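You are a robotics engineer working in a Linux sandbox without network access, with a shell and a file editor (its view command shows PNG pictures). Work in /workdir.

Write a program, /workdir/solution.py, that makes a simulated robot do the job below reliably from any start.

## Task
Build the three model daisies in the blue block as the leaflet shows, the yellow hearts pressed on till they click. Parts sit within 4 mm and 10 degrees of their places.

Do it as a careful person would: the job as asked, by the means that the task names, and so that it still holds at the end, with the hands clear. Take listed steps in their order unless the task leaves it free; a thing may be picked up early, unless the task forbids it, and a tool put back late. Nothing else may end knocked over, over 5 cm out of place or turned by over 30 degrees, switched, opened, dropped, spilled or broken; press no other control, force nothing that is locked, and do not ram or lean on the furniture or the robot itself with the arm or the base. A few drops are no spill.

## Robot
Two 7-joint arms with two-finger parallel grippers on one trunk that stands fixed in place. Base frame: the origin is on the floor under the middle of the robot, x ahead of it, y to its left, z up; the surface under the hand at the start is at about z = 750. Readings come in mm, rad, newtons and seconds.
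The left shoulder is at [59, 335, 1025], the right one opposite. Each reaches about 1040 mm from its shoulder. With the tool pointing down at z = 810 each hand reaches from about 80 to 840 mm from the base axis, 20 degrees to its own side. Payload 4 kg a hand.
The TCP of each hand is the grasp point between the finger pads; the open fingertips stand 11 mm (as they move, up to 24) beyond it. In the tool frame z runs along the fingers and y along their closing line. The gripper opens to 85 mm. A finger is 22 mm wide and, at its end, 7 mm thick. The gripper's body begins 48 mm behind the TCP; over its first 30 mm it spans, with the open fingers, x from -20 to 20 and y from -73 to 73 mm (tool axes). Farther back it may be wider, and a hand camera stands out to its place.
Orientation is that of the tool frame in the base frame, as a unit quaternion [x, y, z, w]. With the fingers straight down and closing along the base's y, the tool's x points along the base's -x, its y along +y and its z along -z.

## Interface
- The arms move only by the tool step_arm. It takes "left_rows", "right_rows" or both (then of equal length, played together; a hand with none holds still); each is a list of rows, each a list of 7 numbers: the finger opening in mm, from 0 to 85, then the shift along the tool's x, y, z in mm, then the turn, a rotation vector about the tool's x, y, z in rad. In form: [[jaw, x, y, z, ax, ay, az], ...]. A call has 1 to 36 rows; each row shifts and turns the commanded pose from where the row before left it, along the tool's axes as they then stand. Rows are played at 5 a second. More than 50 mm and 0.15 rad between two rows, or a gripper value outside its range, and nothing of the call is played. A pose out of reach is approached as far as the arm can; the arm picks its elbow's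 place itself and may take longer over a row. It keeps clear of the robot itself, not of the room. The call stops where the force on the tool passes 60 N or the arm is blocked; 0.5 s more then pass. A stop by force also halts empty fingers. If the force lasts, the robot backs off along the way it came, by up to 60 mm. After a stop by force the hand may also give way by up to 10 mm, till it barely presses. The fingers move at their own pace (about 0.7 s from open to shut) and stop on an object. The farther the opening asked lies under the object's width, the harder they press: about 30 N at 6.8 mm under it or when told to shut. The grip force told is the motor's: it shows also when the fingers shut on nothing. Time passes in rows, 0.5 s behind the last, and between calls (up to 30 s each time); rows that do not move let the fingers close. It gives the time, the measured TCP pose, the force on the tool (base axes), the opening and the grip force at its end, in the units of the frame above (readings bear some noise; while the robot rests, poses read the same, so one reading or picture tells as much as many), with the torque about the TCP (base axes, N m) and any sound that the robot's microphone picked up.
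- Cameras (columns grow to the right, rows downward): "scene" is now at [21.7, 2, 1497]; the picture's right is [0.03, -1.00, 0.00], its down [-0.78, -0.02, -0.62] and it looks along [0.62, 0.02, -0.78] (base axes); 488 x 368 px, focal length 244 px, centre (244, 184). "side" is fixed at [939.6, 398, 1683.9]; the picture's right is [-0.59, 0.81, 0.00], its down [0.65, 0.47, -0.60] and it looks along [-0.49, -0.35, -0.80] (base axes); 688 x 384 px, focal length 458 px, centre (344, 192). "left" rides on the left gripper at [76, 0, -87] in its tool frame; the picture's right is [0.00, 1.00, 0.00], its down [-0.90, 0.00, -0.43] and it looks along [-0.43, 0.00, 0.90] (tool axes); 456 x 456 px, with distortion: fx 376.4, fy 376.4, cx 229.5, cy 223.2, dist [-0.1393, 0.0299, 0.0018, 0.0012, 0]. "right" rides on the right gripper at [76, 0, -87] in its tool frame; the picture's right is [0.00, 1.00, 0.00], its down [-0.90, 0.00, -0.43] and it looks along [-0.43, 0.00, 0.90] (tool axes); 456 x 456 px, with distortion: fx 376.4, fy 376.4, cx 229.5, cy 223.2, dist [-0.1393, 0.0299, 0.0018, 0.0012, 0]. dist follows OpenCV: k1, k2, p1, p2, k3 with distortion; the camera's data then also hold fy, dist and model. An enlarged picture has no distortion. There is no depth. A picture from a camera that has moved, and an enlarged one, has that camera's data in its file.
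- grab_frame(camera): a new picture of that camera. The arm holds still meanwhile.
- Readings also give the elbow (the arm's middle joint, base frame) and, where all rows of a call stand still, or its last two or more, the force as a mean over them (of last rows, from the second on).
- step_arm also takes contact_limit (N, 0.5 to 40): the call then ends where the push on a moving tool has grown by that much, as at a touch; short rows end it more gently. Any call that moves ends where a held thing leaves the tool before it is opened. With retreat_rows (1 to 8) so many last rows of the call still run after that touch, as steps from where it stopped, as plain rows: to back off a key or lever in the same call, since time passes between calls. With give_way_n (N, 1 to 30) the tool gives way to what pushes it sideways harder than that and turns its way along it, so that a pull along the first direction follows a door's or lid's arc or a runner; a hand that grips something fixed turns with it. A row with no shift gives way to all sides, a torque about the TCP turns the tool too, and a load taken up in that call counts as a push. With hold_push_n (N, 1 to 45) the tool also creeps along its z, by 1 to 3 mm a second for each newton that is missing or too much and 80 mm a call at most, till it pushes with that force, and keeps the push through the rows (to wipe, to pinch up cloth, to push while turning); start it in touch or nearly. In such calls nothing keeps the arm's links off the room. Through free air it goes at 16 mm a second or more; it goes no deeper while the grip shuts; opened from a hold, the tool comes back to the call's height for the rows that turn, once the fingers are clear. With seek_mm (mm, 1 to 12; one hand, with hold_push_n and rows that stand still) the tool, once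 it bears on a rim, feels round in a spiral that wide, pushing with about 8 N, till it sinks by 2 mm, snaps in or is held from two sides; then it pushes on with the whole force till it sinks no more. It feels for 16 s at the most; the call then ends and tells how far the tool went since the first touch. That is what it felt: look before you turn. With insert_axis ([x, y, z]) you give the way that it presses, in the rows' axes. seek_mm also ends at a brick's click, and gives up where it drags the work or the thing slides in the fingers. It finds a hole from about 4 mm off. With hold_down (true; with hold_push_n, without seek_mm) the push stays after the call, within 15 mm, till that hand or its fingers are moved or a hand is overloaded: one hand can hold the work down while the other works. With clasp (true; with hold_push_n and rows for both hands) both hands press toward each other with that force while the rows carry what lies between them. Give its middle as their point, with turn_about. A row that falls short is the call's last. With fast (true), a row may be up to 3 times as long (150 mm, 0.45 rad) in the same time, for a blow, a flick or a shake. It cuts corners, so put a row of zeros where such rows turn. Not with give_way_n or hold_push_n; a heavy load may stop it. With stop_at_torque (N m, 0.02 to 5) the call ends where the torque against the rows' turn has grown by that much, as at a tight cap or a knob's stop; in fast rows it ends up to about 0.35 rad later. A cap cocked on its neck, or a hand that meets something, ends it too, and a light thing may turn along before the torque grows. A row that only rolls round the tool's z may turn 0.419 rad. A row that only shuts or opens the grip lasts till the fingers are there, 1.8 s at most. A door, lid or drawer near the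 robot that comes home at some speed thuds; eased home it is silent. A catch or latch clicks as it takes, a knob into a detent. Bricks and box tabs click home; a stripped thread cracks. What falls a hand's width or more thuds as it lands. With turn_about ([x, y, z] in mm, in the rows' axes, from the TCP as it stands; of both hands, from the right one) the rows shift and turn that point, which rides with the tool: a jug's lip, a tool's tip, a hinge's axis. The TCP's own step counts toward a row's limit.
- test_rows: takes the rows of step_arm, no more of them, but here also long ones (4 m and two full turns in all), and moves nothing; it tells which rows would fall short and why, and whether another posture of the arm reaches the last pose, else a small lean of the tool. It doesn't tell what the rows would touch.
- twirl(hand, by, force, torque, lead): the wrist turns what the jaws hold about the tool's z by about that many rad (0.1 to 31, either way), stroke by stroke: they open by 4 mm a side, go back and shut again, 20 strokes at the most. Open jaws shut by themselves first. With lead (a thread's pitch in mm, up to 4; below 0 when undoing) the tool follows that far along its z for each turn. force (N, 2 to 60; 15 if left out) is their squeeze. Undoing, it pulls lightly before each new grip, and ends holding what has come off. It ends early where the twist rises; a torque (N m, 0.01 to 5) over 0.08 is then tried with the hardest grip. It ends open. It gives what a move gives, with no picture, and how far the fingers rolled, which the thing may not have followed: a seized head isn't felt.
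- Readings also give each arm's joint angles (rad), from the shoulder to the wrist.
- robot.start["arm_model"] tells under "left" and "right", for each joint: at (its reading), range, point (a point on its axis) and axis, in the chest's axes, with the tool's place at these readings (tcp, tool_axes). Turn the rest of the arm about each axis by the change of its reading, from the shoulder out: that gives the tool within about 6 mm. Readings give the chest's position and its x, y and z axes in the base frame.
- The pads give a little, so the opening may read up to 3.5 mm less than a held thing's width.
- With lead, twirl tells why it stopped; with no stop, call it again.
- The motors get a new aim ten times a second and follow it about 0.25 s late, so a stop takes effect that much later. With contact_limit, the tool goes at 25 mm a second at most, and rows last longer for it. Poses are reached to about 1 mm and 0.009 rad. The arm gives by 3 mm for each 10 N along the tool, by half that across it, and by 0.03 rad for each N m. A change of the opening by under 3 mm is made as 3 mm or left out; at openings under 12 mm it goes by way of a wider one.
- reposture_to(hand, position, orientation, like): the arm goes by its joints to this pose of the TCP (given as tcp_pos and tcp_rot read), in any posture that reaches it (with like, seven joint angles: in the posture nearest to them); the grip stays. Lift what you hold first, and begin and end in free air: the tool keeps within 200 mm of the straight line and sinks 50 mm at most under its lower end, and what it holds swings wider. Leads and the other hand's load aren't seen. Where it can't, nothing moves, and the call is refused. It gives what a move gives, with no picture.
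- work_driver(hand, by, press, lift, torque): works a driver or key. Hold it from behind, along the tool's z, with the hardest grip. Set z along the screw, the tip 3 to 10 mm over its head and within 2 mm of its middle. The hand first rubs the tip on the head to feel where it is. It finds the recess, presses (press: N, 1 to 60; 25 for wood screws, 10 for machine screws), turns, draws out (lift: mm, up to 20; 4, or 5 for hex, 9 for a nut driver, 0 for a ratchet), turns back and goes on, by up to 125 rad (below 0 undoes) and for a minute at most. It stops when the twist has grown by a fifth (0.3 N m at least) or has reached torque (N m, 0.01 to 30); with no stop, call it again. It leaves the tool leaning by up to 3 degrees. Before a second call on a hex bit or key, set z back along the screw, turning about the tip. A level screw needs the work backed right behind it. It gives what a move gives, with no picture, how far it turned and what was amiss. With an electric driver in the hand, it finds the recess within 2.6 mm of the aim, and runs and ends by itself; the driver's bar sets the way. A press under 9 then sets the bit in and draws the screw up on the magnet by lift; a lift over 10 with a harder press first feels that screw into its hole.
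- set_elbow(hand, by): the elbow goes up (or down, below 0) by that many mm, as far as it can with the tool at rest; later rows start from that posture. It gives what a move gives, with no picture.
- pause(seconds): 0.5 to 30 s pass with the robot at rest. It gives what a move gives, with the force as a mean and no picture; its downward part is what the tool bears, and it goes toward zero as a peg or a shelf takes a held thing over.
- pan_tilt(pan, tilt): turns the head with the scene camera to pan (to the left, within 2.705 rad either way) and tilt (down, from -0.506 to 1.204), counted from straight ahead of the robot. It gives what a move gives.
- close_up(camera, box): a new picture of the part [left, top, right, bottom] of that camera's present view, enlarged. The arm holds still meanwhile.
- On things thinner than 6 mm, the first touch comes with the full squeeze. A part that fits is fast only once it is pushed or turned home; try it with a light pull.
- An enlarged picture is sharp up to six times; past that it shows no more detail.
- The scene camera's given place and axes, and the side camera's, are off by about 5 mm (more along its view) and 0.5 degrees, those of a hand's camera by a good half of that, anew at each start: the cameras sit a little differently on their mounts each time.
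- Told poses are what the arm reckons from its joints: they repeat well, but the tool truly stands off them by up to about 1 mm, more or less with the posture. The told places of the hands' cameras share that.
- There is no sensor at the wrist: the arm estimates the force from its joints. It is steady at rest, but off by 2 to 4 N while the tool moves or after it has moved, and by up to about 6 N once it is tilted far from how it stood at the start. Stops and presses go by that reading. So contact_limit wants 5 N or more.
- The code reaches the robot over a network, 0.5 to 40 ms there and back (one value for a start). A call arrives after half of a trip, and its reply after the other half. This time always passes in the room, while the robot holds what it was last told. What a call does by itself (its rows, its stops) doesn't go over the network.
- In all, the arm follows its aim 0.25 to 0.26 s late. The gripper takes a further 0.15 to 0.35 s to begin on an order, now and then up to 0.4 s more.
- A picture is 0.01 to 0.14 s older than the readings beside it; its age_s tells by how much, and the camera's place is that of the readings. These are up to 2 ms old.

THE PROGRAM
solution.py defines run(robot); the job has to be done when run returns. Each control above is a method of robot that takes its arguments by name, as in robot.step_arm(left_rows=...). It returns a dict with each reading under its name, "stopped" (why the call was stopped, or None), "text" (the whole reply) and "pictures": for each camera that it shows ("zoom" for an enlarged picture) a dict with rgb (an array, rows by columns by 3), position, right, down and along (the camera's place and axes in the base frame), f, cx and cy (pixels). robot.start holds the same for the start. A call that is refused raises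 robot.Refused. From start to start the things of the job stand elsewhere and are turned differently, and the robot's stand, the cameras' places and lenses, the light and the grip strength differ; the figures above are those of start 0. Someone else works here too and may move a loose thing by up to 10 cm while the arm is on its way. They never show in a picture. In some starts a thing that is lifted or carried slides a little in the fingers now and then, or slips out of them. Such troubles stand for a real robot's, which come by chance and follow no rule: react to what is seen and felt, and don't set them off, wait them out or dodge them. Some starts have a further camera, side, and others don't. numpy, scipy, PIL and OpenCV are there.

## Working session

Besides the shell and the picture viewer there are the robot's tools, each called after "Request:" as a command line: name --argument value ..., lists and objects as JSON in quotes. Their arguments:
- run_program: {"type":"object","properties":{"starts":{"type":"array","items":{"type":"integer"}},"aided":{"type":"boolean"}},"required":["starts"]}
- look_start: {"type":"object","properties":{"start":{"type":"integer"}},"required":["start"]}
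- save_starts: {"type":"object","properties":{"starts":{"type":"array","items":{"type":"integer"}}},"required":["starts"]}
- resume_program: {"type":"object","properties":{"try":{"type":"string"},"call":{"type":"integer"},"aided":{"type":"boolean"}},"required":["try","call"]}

Start 0 reads:
clock: 0.0
left_tcp_pos: [480.7, 253.5, 1021.0]
left_tcp_rot: [0.0, 1.0, 0.0, 0.0]
left_force: [0.0, 0.0, 0.0]
left_torque: [0.0, 0.0, 0.0]
left_width: 85.3
left_gripper_force: 0.0
left_joint angles: [-0.176, 0.354, -0.496, 1.555, 0.173, 1.278, 2.796]
left_elbow: [199.1, 361.1, 1421.1]
right_tcp_pos: [430.5, -161.7, 1092.7]
right_tcp_rot: [-0.001, 1.0, 0.0, 0.0]
right_force: [0.0, 0.0, 0.0]
right_torque: [0.0, 0.0, 0.0]
right_width: 85.3
right_gripper_force: 0.0
right_joint angles: [-0.124, 0.307, -0.761, 1.431, 0.211, 1.485, 2.51]
right_elbow: [181.1, -351.9, 1426.9]
chest position: [-0.1, -0.1, 1024.9]
chest axes: [[1.0, 0.0004, 0.0], [-0.0004, 1.0, 0.0], [0.0, 0.0, 1.0]]
head pan, tilt: [0.026, 0.901]
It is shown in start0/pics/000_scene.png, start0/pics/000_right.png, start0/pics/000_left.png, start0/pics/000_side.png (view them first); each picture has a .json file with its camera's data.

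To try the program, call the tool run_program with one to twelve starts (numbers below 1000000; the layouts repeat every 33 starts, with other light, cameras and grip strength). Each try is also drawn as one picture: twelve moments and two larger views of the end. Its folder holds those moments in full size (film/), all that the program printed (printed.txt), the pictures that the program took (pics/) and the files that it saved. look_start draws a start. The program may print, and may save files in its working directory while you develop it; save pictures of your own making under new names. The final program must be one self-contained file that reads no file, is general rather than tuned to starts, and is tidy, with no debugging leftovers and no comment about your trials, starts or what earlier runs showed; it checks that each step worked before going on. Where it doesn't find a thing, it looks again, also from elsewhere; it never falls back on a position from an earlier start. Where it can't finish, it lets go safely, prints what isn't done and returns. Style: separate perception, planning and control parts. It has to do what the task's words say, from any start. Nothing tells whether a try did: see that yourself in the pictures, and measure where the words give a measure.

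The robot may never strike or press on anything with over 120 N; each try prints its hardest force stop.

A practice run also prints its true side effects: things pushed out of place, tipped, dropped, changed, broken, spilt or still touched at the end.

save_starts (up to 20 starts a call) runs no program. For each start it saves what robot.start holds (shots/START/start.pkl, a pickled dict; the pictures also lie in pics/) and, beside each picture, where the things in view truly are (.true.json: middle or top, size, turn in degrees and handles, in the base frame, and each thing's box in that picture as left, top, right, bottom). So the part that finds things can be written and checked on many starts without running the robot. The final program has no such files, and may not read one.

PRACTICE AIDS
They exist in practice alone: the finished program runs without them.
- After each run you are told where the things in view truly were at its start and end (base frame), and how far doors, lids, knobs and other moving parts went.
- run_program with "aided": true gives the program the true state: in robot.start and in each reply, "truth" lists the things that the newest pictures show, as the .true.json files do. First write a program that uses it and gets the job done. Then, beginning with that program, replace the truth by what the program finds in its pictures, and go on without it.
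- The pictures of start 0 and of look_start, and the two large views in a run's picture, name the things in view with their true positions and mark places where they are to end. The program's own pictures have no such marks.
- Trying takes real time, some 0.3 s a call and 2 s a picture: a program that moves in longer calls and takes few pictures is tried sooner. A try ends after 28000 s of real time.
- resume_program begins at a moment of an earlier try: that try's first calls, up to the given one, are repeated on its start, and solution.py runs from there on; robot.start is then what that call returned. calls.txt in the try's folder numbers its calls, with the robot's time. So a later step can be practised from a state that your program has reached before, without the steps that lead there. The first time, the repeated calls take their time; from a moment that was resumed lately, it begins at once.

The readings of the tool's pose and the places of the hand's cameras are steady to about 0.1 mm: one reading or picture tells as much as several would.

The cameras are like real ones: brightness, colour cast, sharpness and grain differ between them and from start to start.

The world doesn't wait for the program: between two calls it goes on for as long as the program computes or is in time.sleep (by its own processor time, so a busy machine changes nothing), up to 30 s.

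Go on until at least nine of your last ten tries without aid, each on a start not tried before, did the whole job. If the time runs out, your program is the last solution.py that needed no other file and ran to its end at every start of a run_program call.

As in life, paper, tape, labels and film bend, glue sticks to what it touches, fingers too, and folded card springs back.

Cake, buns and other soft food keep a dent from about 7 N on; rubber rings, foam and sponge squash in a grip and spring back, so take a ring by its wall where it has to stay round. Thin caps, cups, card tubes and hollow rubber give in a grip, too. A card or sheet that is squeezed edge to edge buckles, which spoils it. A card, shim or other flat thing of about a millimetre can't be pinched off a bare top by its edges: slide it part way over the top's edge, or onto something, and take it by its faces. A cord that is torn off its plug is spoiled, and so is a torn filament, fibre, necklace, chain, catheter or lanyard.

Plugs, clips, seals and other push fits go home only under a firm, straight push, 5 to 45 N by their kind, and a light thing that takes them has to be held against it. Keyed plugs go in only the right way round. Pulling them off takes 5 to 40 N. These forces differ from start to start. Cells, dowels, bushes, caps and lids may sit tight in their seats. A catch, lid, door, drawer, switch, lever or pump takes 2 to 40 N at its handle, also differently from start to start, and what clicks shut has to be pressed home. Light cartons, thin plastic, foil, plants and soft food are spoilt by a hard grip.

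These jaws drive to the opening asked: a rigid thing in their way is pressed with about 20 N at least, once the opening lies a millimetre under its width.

```bash
cd /workdir; ls -laR . | head -50; cat start0/pics/*.json; nproc; python3 -c "import cv2, scipy, numpy; print(cv2.__version__, scipy.__version__, numpy.__version__)"; pip list 2>/dev/null
```

```text
.:
total 16
drwxr-xr-x  4 agent agent 4096 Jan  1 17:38 .
drwxr-xr-x 22 root  root  4096 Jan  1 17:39 ..
drwxr-xr-x  2 agent agent 4096 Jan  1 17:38 pics
drwxr-xr-x  3 agent agent 4096 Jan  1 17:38 start0

./pics:
total 8
drwxr-xr-x 2 agent agent 4096 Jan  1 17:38 .
drwxr-xr-x 4 agent agent 4096 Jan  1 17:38 ..

./start0:
total 12
drwxr-xr-x 3 agent agent 4096 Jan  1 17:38 .
drwxr-xr-x 4 agent agent 4096 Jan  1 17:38 ..
drwxr-xr-x 2 agent agent 4096 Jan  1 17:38 pics

./start0/pics:
total 1200
drwxr-xr-x 2 agent agent   4096 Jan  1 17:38 .
drwxr-xr-x 3 agent agent   4096 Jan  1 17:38 ..
-rw-r--r-- 1 agent agent    269 Jan  1  1970 000_left.json
-rw-r--r-- 1 agent agent 254313 Jan  1  1970 000_left.png
-rw-r--r-- 1 agent agent    273 Jan  1  1970 000_right.json
-rw-r--r-- 1 agent agent 254563 Jan  1  1970 000_right.png
-rw-r--r-- 1 agent agent    192 Jan  1  1970 000_scene.json
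-rw-r--r-- 1 agent agent 224933 Jan  1  1970 000_scene.png
-rw-r--r-- 1 agent agent    195 Jan  1  1970 000_side.json
-rw-r--r-- 1 agent agent 460815 Jan  1  1970 000_side.png
{"position": [404.6, 252.8, 1109.2], "right": [-0.001, 1.0, 0.0024], "down": [0.903, -0.0001, 0.4298], "along": [0.4298, 0.0026, -0.903], "f": 376.4, "cx": 229.5, "cy": 223.2, "fy": 376.4, "dist": [-0.1393, 0.0299, 0.0018, 0.0012, 0], "model": "radial", "age_s": 0.114}{"position": [353.6, -161.8, 1179.0], "right": [-0.0009, 1.0, 0.0022], "down": [0.9027, -0.0001, 0.4304], "along": [0.4304, 0.0024, -0.9027], "f": 376.4, "cx": 229.5, "cy": 223.2, "fy": 376.4, "dist": [-0.1393, 0.0299, 0.0018, 0.0012, 0], "model": "radial", "age_s": 0.113}{"position": [21.7, 2.0, 1497.0], "right": [0.026, -0.9997, 0.0], "down": [-0.7832, -0.0203, -0.6214], "along": [0.6212, 0.0161, -0.7835], "f": 244.3, "cx": 244.0, "cy": 184.0, "age_s": 0.112}{"position": [939.6, 398.0, 1683.9], "right": [-0.5863, 0.8101, 0.0], "down": [0.6478, 0.4688, -0.6005], "along": [-0.4865, -0.352, -0.7996], "f": 457.5, "cx": 344.0, "cy": 192.0, "age_s": 0.133}2
4.12.0 1.16.1 2.3.5
```

View /workdir/start0/pics/000_scene.png

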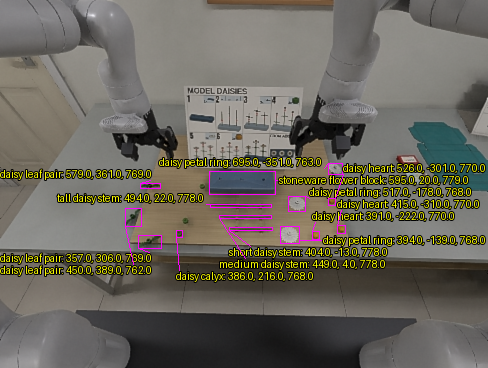

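View /workdir/start0/pics/000_right.png

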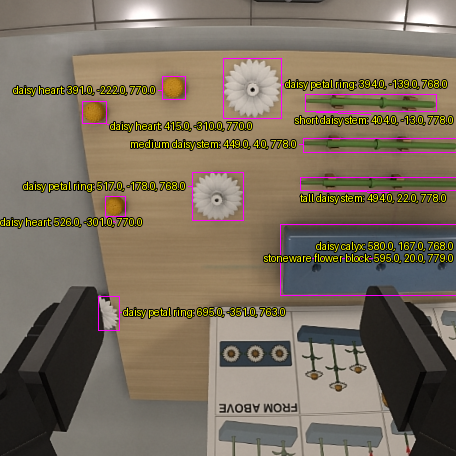

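View /workdir/start0/pics/000_left.png

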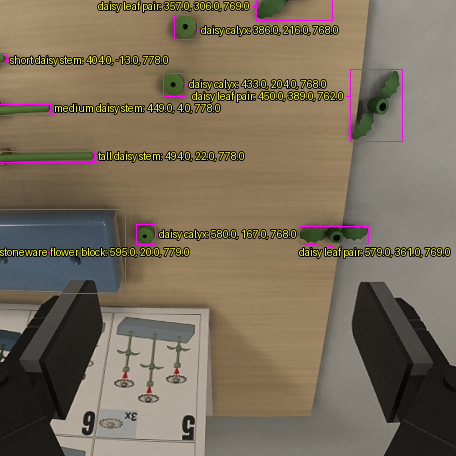

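View /workdir/start0/pics/000_side.png

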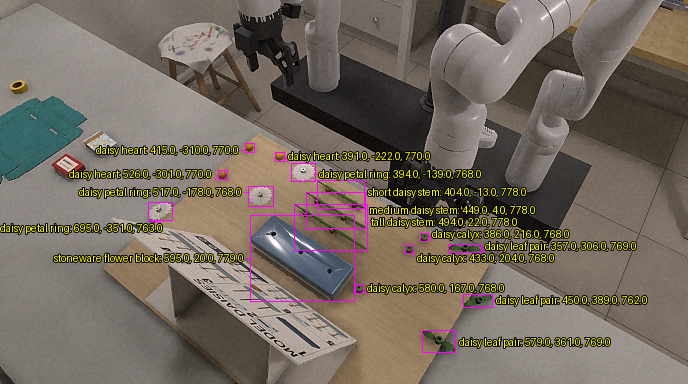

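Request:
save_starts --starts '[0,1,2,3,4,5,6,7,8,9,10,11,12,13,14,15,16,17,18,19]'

```text
shots/0: start.pkl, pics/000_scene.true.json, pics/000_right.true.json, pics/000_left.true.json, pics/000_side.true.json
shots/1: start.pkl, pics/000_scene.true.json, pics/000_right.true.json, pics/000_left.true.json, pics/000_side.true.json
shots/2: start.pkl, pics/000_scene.true.json, pics/000_right.true.json, pics/000_left.true.json, pics/000_side.true.json
shots/3: start.pkl, pics/000_scene.true.json, pics/000_right.true.json, pics/000_left.true.json, pics/000_side.true.json
shots/4: start.pkl, pics/000_scene.true.json, pics/000_right.true.json, pics/000_left.true.json, pics/000_side.true.json
shots/5: start.pkl, pics/000_scene.true.json, pics/000_right.true.json, pics/000_left.true.json, pics/000_side.true.json
shots/6: start.pkl, pics/000_scene.true.json, pics/000_right.true.json, pics/000_left.true.json, pics/000_side.true.json
shots/7: start.pkl, pics/000_scene.true.json, pics/000_right.true.json, pics/000_left.true.json, pics/000_side.true.json
shots/8: start.pkl, pics/000_scene.true.json, pics/000_right.true.json, pics/000_left.true.json, pics/000_side.true.json
shots/9: start.pkl, pics/000_scene.true.json, pics/000_right.true.json, pics/000_left.true.json, pics/000_side.true.json
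shots/10: start.pkl, pics/000_scene.true.json, pics/000_right.true.json, pics/000_left.true.json, pics/000_side.true.json
shots/11: start.pkl, pics/000_scene.true.json, pics/000_right.true.json, pics/000_left.true.json, pics/000_side.true.json
shots/12: start.pkl, pics/000_scene.true.json, pics/000_right.true.json, pics/000_left.true.json, pics/000_side.true.json
shots/13: start.pkl, pics/000_scene.true.json, pics/000_right.true.json, pics/000_left.true.json, pics/000_side.true.json
shots/14: start.pkl, pics/000_scene.true.json, pics/000_right.true.json, pics/000_left.true.json, pics/000_side.true.json
shots/15: start.pkl, pics/000_scene.true.json, pics/000_right.true.json, pics/000_left.true.json, pics/000_side.true.json
shots/16: start.pkl, pics/000_scene.true.json, pics/000_right.true.json, pics/000_left.true.json, pics/000_side.true.json
shots/17: start.pkl, pics/000_scene.true.json, pics/000_right.true.json, pics/000_left.true.json, pics/000_side.true.json
shots/18: start.pkl, pics/000_scene.true.json, pics/000_right.true.json, pics/000_left.true.json, pics/000_side.true.json
shots/19: start.pkl, pics/000_scene.true.json, pics/000_right.true.json, pics/000_left.true.json, pics/000_side.true.json
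```

```bash
cd /workdir; cat > solution.py <<'E'
import numpy as np, pickle
from PIL import Image
def run(robot):
    s=robot.start
    print({k:(v if k not in('pictures',) else list(v)) for k,v in s.items()})
    r=robot.close_up(camera="scene", box=[175,80,315,180])
    print(r['text'])
    print({k:v for k,v in r['pictures']['zoom'].items() if k!='rgb'}, r['pictures']['zoom']['rgb'].shape)
    r=robot.close_up(camera="scene", box=[180,85,250,135])
    r=robot.close_up(camera="scene", box=[240,85,310,135])
    r=robot.close_up(camera="scene", box=[180,125,250,175])
    r=robot.close_up(camera="scene", box=[240,125,310,175])
    r=robot.close_up(camera="right", box=[200,280,456,456])
    r=robot.close_up(camera="right", box=[280,70,456,246])
    r=robot.close_up(camera="right", box=[150,40,300,190])
    r=robot.close_up(camera="left", box=[290,50,420,260])
E
```

```text
(no output)
```

Request:
run_program --starts '[0]' --aided true

```text
start 0: the program ran to its end; ended at 0 s after 9 calls; force stops 0; side effects: none; picture: runs/002_start0/film.png
truly, at the start (base frame, mm): stoneware flower block middle [595.0, 20.0, 779.0], turned -90.0 degrees; short daisy stem middle [404.0, -13.0, 778.0], turned 0.0 degrees; daisy leaf pair middle [357.0, 306.0, 769.0], turned 123.0 degrees; daisy calyx middle [580.0, 167.0, 768.0], turned 132.0 degrees; daisy petal ring middle [394.0, -139.0, 768.0], turned 37.0 degrees; tall daisy stem middle [494.0, 22.0, 778.0], turned 0.0 degrees; daisy leaf pair middle [579.0, 361.0, 769.0], turned 94.0 degrees; daisy calyx middle [433.0, 204.0, 768.0], turned -144.0 degrees; daisy petal ring middle [517.0, -178.0, 768.0], turned -140.0 degrees; medium daisy stem middle [449.0, 4.0, 778.0], turned 0.0 degrees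; daisy leaf pair middle [450.0, 389.0, 762.0], turned -33.0 degrees; daisy calyx middle [386.0, 216.0, 768.0], turned 109.0 degrees; daisy petal ring middle [695.0, -351.0, 763.0], turned 79.0 degrees; daisy heart middle [391.0, -222.0, 770.0], turned 10.0 degrees; daisy heart middle [415.0, -310.0, 770.0], turned -95.0 degrees; daisy heart middle [526.0, -301.0, 770.0], turned -57.0 degrees
truly, at the end (base frame, mm): stoneware flower block middle [595.0, 20.0, 779.0], turned -90.0 degrees; short daisy stem middle [404.0, -13.0, 778.0], turned 0.0 degrees; daisy leaf pair middle [357.0, 306.0, 769.0], turned 123.0 degrees; daisy calyx middle [580.0, 167.0, 768.0], turned 132.0 degrees; daisy petal ring middle [394.0, -139.0, 768.0], turned 37.0 degrees; tall daisy stem middle [494.0, 22.0, 778.0], turned 0.0 degrees; daisy leaf pair middle [579.0, 361.0, 769.0], turned 94.0 degrees; daisy calyx middle [433.0, 204.0, 768.0], turned -144.0 degrees; daisy petal ring middle [517.0, -178.0, 768.0], turned -140.0 degrees; medium daisy stem middle [449.0, 4.0, 778.0], turned 0.0 degrees; daisy leaf pair middle [450.0, 389.0, 762.0], turned -33.0 degrees; daisy calyx middle [386.0, 216.0, 768.0], turned 109.0 degrees; daisy petal ring middle [695.0, -351.0, 763.0], turned 79.0 degrees; daisy heart middle [391.0, -222.0, 770.0], turned 10.0 degrees; daisy heart middle [415.0, -310.0, 770.0], turned -95.0 degrees; daisy heart middle [526.0, -301.0, 770.0], turned -57.0 degrees
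_z': [762.0, 773.0]}, {'name': 'daisy petal ring', 'centre': [695.0, -351.0, 763.0], 'size': [62.0, 59.0, 12.0], 'yaw': 79.0, 'tilt': 14, 'foot_top_z': [749.0, 778.0]}, {'name': 'daisy heart', 'centre': [391.0, -222.0, 770.0], 'size': [22.0, 22.0, 16.0], 'yaw': 10.0, 'tilt': 0, 'foot_top_z': [762.0, 778.0]}, {'name': 'daisy heart', 'centre': [415.0, -310.0, 770.0], 'size': [22.0, 22.0, 16.0], 'yaw': -95.0, 'tilt': 0, 'foot_top_z': [762.0, 778.0]}, {'name': 'daisy heart', 'centre': [526.0, -301.0, 770.0], 'size': [22.0, 22.0, 16.0], 'yaw': -57.0, 'tilt': 0, 'foot_top_z': [762.0, 778.0]}], 'pictures': ['scene', 'right', 'left', 'side'], 'arm_model': {'left': {'at': [-0.17558, 0.3536, -0.49585, 1.55491, 0.17349, 1.27723, 2.79637], 'range': [[-3.05433, 3.05433], [-2.19911, 2.19911], [-3.05433, 3.05433], [0.03491, 2.53073], [-3.05433, 3.05433], [-2.04204, 2.04204], [-3.05433, 3.05433]], 'point': [[60.0, 330.0, -128.4], [59.1, 335.3, 0.0], [129.7, 354.3, 197.4], [199.6, 361.0, 395.8], [385.5, 287.6, 336.4], [480.9, 253.2, 305.7], [480.8, 253.1, 138.3]], 'axis': [[0.0, 0.0, -1.0], [-0.1747, 0.9846, 0.0], [0.341, 0.0605, 0.9381], [0.2859, 0.944, -0.1648], [0.9008, -0.3234, -0.2897], [0.338, 0.9411, 0.0005], [-0.0001, 0.0006, -1.0]], 'slides': [False, False, False, False, False, False, False], 'tcp': [480.8, 253.2, -3.8], 'tool_axes': [[-1.0, -0.0005, 0.0001], [-0.0005, 1.0, 0.0006], [-0.0001, 0.0006, -1.0]]}, 'right': {'at': [-0.12392, 0.30718, -0.76166, 1.431, 0.21084, 1.48615, 2.51031], 'range': [[-3.05433, 3.05433], [-2.19911, 2.19911], [-3.05433, 3.05433], [0.03491, 2.53073], [-3.05433, 3.05433], [-2.04204, 2.04204], [-3.05433, 3.05433]], 'point': [[60.0, -330.0, -128.4], [59.3, -335.3, 0.0], [121.7, -349.5, 200.5], [181.2, -352.3, 402.4], [345.2, -224.5, 386.2], [430.3, -162.0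, 377.3], [430.3, -161.8, 209.9]], 'axis': [[0.0, 0.0, 1.0], [0.1236, 0.9923, 0.0], [-0.3001, 0.0374, -0.9532], [-0.5634, 0.7994, 0.2087], [-0.8041, -0.5886, 0.0839], [-0.5907, 0.8069, 0.0001], [-0.0005, -0.0005, 1.0]], 'slides': [False, False, False, False, False, False, False], 'tcp': [430.3, -161.7, 67.8], 'tool_axes': [[-1.0, -0.0006, -0.0005], [-0.0006, 1.0, 0.0005], [0.0005, 0.0005, -1.0]]}}}
3.49 times; it has an f, cx and cy of its own
{'position': array([  21.7,    2. , 1497. ]), 'right': array([ 0.0257, -0.9997,  0.    ]), 'down': array([-0.7832, -0.0201, -0.6214]), 'along': array([ 0.6212,  0.0159, -0.7835]), 'f': 851.7, 'cx': 240.5, 'cy': 372.2, 'age_s': 0.118} (368, 488, 3)
```

```bash
cd /workdir; ls -R runs/002_start0 shots/0; cat runs/002_start0/calls.txt; head -c 6000 runs/002_start0/printed.txt; echo; cat shots/0/pics/000_side.true.json
```

```text
runs/002_start0:
calls.txt
film
film.png
pics
printed.txt
solution.py

runs/002_start0/film:
00_0s.png
01_0s.png
02_0s.png
03_0s.png
04_0s.png
05_0s.png
06_0s.png
07_0s.png
08_0s.png
09_0s.png
10_0s.png
11_0s.png

runs/002_start0/pics:
000_left.json
000_left.png
000_right.json
000_right.png
000_scene.json
000_scene.png
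000_side.json
000_side.png
001_zoom.json
001_zoom.png
002_zoom.json
002_zoom.png
003_zoom.json
003_zoom.png
004_zoom.json
004_zoom.png
005_zoom.json
005_zoom.png
006_zoom.json
006_zoom.png
007_zoom.json
007_zoom.png
008_zoom.json
008_zoom.png
009_zoom.json
009_zoom.png

shots/0:
pics
start.pkl

shots/0/pics:
000_left.json
000_left.png
000_left.true.json
000_right.json
000_right.png
000_right.true.json
000_scene.json
000_scene.png
000_scene.true.json
000_side.json
000_side.png
000_side.true.json
1 0.0 s close_up
2 0.1 s close_up
3 0.1 s close_up
4 0.1 s close_up
5 0.1 s close_up
6 0.2 s close_up
7 0.2 s close_up
8 0.2 s close_up
9 0.3 s close_up
{'stopped': None, 'text': 'clock: 0.0\nleft_tcp_pos: [480.7, 253.5, 1021.0]\nleft_tcp_rot: [0.0, 1.0, 0.0, 0.0]\nleft_force: [0.0, 0.0, 0.0]\nleft_torque: [0.0, 0.0, 0.0]\nleft_width: 85.3\nleft_gripper_force: 0.0\nleft_joint angles: [-0.176, 0.354, -0.496, 1.555, 0.173, 1.278, 2.796]\nleft_elbow: [199.1, 361.1, 1421.1]\nright_tcp_pos: [430.5, -161.7, 1092.7]\nright_tcp_rot: [-0.001, 1.0, 0.0, 0.0]\nright_force: [0.0, 0.0, 0.0]\nright_torque: [0.0, 0.0, 0.0]\nright_width: 85.3\nright_gripper_force: 0.0\nright_joint angles: [-0.124, 0.307, -0.761, 1.431, 0.211, 1.485, 2.51]\nright_elbow: [181.1, -351.9, 1426.9]\nchest position: [-0.1, -0.1, 1024.9]\nchest axes: [[1.0, 0.0004, 0.0], [-0.0004, 1.0, 0.0], [0.0, 0.0, 1.0]]\nhead pan, tilt: [0.026, 0.901]', 'clock': 0.0, 'left_tcp_pos': [480.7, 253.5, 1021.0], 'left_tcp_rot': [0.0, 1.0, 0.0, 0.0], 'left_force': [0.0, 0.0, 0.0], 'left_torque': [0.0, 0.0, 0.0], 'left_width': 85.3, 'left_gripper_force': 0.0, 'left_joint angles': [-0.176, 0.354, -0.496, 1.555, 0.173, 1.278, 2.796], 'left_elbow': [199.1, 361.1, 1421.1], 'right_tcp_pos': [430.5, -161.7, 1092.7], 'right_tcp_rot': [-0.001, 1.0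, 0.0, 0.0], 'right_force': [0.0, 0.0, 0.0], 'right_torque': [0.0, 0.0, 0.0], 'right_width': 85.3, 'right_gripper_force': 0.0, 'right_joint angles': [-0.124, 0.307, -0.761, 1.431, 0.211, 1.485, 2.51], 'right_elbow': [181.1, -351.9, 1426.9], 'chest position': [-0.1, -0.1, 1024.9], 'chest axes': [[1.0, 0.0004, 0.0], [-0.0004, 1.0, 0.0], [0.0, 0.0, 1.0]], 'head pan, tilt': [0.026, 0.901], 'truth': [{'name': 'stoneware flower block', 'centre': [595.0, 20.0, 779.0], 'size': [236.0, 84.0, 34.0], 'yaw': -90.0, 'tilt': 0, 'foot_top_z': [762.0, 796.0]}, {'name': 'short daisy stem', 'centre': [404.0, -13.0, 778.0], 'size': [12.0, 12.0, 141.0], 'yaw': 0.0, 'tilt': 90, 'foot_top_z': [771.0, 785.0]}, {'name': 'daisy leaf pair', 'centre': [357.0, 306.0, 769.0], 'size': [74.0, 16.0, 14.0], 'yaw': 123.0, 'tilt': 0, 'foot_top_z': [762.0, 776.0]}, {'name': 'daisy calyx', 'centre': [580.0, 167.0, 768.0], 'size': [18.0, 18.0, 11.0], 'yaw': 132.0, 'tilt': 0, 'foot_top_z': [762.0, 773.0]}, {'name': 'daisy petal ring', 'centre': [394.0, -139.0, 768.0], 'size': [62.0, 59.0, 12.0], 'yaw': 37.0, 'tilt': 0, 'foot_top_z': [762.0, 774.0]}, {'name': 'tall daisy stem', 'centre': [494.0, 22.0, 778.0], 'size': [12.0, 12.0, 211.0], 'yaw': 0.0, 'tilt': 90, 'foot_top_z': [771.0, 785.0]}, {'name': 'daisy leaf pair', 'centre': [579.0, 361.0, 769.0], 'size': [74.0, 16.0, 14.0], 'yaw': 94.0, 'tilt': 0, 'foot_top_z': [762.0, 776.0]}, {'name': 'daisy calyx', 'centre': [433.0, 204.0, 768.0], 'size': [18.0, 18.0, 11.0], 'yaw': -144.0, 'tilt': 0, 'foot_top_z': [762.0, 773.0]}, {'name': 'daisy petal ring', 'centre': [517.0, -178.0, 768.0], 'size': [62.0, 59.0, 12.0], 'yaw': -140.0, 'tilt': 0, 'foot_top_z': [762.0, 774.0]}, {'name': 'medium daisy stem', 'centre': [449.0, 4.0, 778.0], 'size': [12.0, 12.0, 176.0], 'yaw':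 0.0, 'tilt': 90, 'foot_top_z': [771.0, 785.0]}, {'name': 'daisy leaf pair', 'centre': [450.0, 389.0, 762.0], 'size': [74.0, 16.0, 14.0], 'yaw': -33.0, 'tilt': 16, 'foot_top_z': [748.0, 777.0]}, {'name': 'daisy calyx', 'centre': [386.0, 216.0, 768.0], 'size': [18.0, 18.0, 11.0], 'yaw': 109.0, 'tilt': 0, 'foot_top_z': [762.0, 773.0]}, {'name': 'daisy petal ring', 'centre': [695.0, -351.0, 763.0], 'size': [62.0, 59.0, 12.0], 'yaw': 79.0, 'tilt': 14, 'foot_top_z': [749.0, 778.0]}, {'name': 'daisy heart', 'centre': [391.0, -222.0, 770.0], 'size': [22.0, 22.0, 16.0], 'yaw': 10.0, 'tilt': 0, 'foot_top_z': [762.0, 778.0]}, {'name': 'daisy heart', 'centre': [415.0, -310.0, 770.0], 'size': [22.0, 22.0, 16.0], 'yaw': -95.0, 'tilt': 0, 'foot_top_z': [762.0, 778.0]}, {'name': 'daisy heart', 'centre': [526.0, -301.0, 770.0], 'size': [22.0, 22.0, 16.0], 'yaw': -57.0, 'tilt': 0, 'foot_top_z': [762.0, 778.0]}], 'pictures': ['scene', 'right', 'left', 'side'], 'arm_model': {'left': {'at': [-0.17558, 0.3536, -0.49585, 1.55491, 0.17349, 1.27723, 2.79637], 'range': [[-3.05433, 3.05433], [-2.19911, 2.19911], [-3.05433, 3.05433], [0.03491, 2.53073], [-3.05433, 3.05433], [-2.04204, 2.04204], [-3.05433, 3.05433]], 'point': [[60.0, 330.0, -128.4], [59.1, 335.3, 0.0], [129.7, 354.3, 197.4], [199.6, 361.0, 395.8], [385.5, 287.6, 336.4], [480.9, 253.2, 305.7], [480.8, 253.1, 138.3]], 'axis': [[0.0, 0.0, -1.0], [-0.1747, 0.9846, 0.0], [0.341, 0.0605, 0.9381], [0.2859, 0.944, -0.1648], [0.9008, -0.3234, -0.2897], [0.338, 0.9411, 0.0005], [-0.0001, 0.0006, -1.0]], 'slides': [False, False, False, False, False, False, False], 'tcp': [480.8, 253.2, -3.8], 'tool_axes': [[-1.0, -0.0005, 0.0001], [-0.0005, 1.0, 0.0006], [-0.0001, 0.0006, -1.0]]}, 'right': {'at': [-0.12392, 0.30718, -0.76166, 1.431, 0.21084,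 1.48615, 2.51031], 'range': [[-3.05433, 3.05433], [-2.19911, 2.19911], [-3.05433, 3.05433], [0.03491, 2.53073], [-3.05433, 3.05433], [-2.04204, 2.04204], [-3.05433, 3.05433]], 'point': [[60.0, -330.0, -128.4], [59.3, -335.3, 0.0], [121.7, -349.5, 200.5], [181.2, -352.3, 402.4], [345.2, -224.5, 386.2], [430.3, -162.0, 377.3], [430.3, -161.8, 209.9]], 'axis': [[0.0, 0.0, 1.0], [0.1236, 0.9923, 0.0], [-0.3001, 0.0374, -0.9532], [-0.5634, 0.7994, 0.2087], [-0.8041, -0.5886, 0.0839], [-0.5907, 0.8069, 0.0001], [-0.0005, -0.0005, 1.0]], 'slides': [False, False, False, False, False, False, False], 'tcp': [430.3, -161.7, 67.8], 'tool_axes': [[-1.0, -0.0006, -0.0005], [-0.0006, 1.0, 0.0005], [0.0005, 0.0005, -1.0]]}}}
3.49 times; it has an f, cx and cy of its own
{'position': array([  21.7,    2. , 1497. ]), 'right': array([ 0.0257, -0.9997,  0.    ]), 'down': array([-0.7832, -0.0201, -0.6214]), 'along': array([ 0.6212,  0.0159, -0.7835]), 'f': 851.7, 'cx': 240.5, 'cy': 372.2, 'age_s': 0.118} (368, 488, 3)

{"time_s": 0.0, "things": [{"name": "stoneware flower block", "centre": [595.0, 20.0, 779.0], "size": [236.0, 84.0, 34.0], "yaw": -90.0, "tilt": 0, "foot_top_z": [762.0, 796.0], "box": [250, 215, 354, 301]}, {"name": "short daisy stem", "centre": [404.0, -13.0, 778.0], "size": [12.0, 12.0, 141.0], "yaw": 0.0, "tilt": 90, "foot_top_z": [771.0, 785.0], "box": [317, 180, 364, 208]}, {"name": "daisy leaf pair", "centre": [357.0, 306.0, 769.0], "size": [74.0, 16.0, 14.0], "yaw": 123.0, "tilt": 0, "foot_top_z": [762.0, 776.0], "box": [448, 244, 481, 252]}, {"name": "daisy calyx", "centre": [580.0, 167.0, 768.0], "size": [18.0, 18.0, 11.0], "yaw": 132.0, "tilt": 0, "foot_top_z": [762.0, 773.0], "box": [355, 284, 363, 293]}, {"name": "daisy petal ring", "centre": [394.0, -139.0, 768.0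], "size": [62.0, 59.0, 12.0], "yaw": 37.0, "tilt": 0, "foot_top_z": [762.0, 774.0], "box": [291, 163, 315, 181]}, {"name": "tall daisy stem", "centre": [494.0, 22.0, 778.0], "size": [12.0, 12.0, 211.0], "yaw": 0.0, "tilt": 90, "foot_top_z": [771.0, 785.0], "box": [294, 204, 367, 250]}, {"name": "daisy leaf pair", "centre": [579.0, 361.0, 769.0], "size": [74.0, 16.0, 14.0], "yaw": 94.0, "tilt": 0, "foot_top_z": [762.0, 776.0], "box": [422, 330, 455, 352]}, {"name": "daisy calyx", "centre": [433.0, 204.0, 768.0], "size": [18.0, 18.0, 11.0], "yaw": -144.0, "tilt": 0, "foot_top_z": [762.0, 773.0], "box": [405, 245, 413, 253]}, {"name": "daisy petal ring", "centre": [517.0, -178.0, 768.0], "size": [62.0, 59.0, 12.0], "yaw": -140.0, "tilt": 0, "foot_top_z": [762.0, 774.0], "box": [248, 186, 273, 206]}, {"name": "medium daisy stem", "centre": [449.0, 4.0, 778.0], "size": [12.0, 12.0, 176.0], "yaw": 0.0, "tilt": 90, "foot_top_z": [771.0, 785.0], "box": [306, 192, 365, 228]}, {"name": "daisy leaf pair", "centre": [450.0, 389.0, 762.0], "size": [74.0, 16.0, 14.0], "yaw": -33.0, "tilt": 16, "foot_top_z": [748.0, 777.0], "box": [463, 294, 492, 307]}, {"name": "daisy calyx", "centre": [386.0, 216.0, 768.0], "size": [18.0, 18.0, 11.0], "yaw": 109.0, "tilt": 0, "foot_top_z": [762.0, 773.0], "box": [420, 233, 428, 241]}, {"name": "daisy petal ring", "centre": [695.0, -351.0, 763.0], "size": [62.0, 59.0, 12.0], "yaw": 79.0, "tilt": 14, "foot_top_z": [749.0, 778.0], "box": [148, 202, 172, 220]}, {"name": "daisy heart", "centre": [391.0, -222.0, 770.0], "size": [22.0, 22.0, 16.0], "yaw": 10.0, "tilt": 0, "foot_top_z": [762.0, 778.0], "box": [275, 152, 284, 161]}, {"name": "daisy heart", "centre": [415.0, -310.0, 770.0], "size": [22.0, 22.0, 16.0], "yaw": -95.0, "tilt": 0, "foot_top_z": [762.0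, 778.0], "box": [245, 143, 254, 152]}, {"name": "daisy heart", "centre": [526.0, -301.0, 770.0], "size": [22.0, 22.0, 16.0], "yaw": -57.0, "tilt": 0, "foot_top_z": [762.0, 778.0], "box": [218, 170, 227, 179]}]}
```

```bash
cd /workdir; mkdir -p tmp; cat > tmp/mont.py <<'E'
import sys
from PIL import Image
def mont(files,out,cols=2,scale=1.0):
    ims=[Image.open(f).convert('RGB') if isinstance(f,str) else Image.fromarray(f) for f in files]
    ims=[i.resize((int(i.width*scale),int(i.height*scale)),Image.LANCZOS) for i in ims]
    w=max(i.width for i in ims);h=max(i.height for i in ims)
    rows=(len(ims)+cols-1)//cols
    M=Image.new('RGB',(w*cols,h*rows))
    for k,i in enumerate(ims): M.paste(i,((k%cols)*w,(k//cols)*h))
    M.save(out)
if __name__=='__main__':
    mont(sys.argv[4:],sys.argv[1],int(sys.argv[2]),float(sys.argv[3]))
E
P=runs/002_start0/pics; python3 tmp/mont.py tmp/a.png 2 1.5 $P/00{2,3,4,5}_zoom.png; python3 tmp/mont.py tmp/b.png 2 1.5 $P/00{6,7,8,9}_zoom.png;python3 tmp/mont.py tmp/c.png 1 2 $P/001_zoom.png
```

```text
(no output)
```

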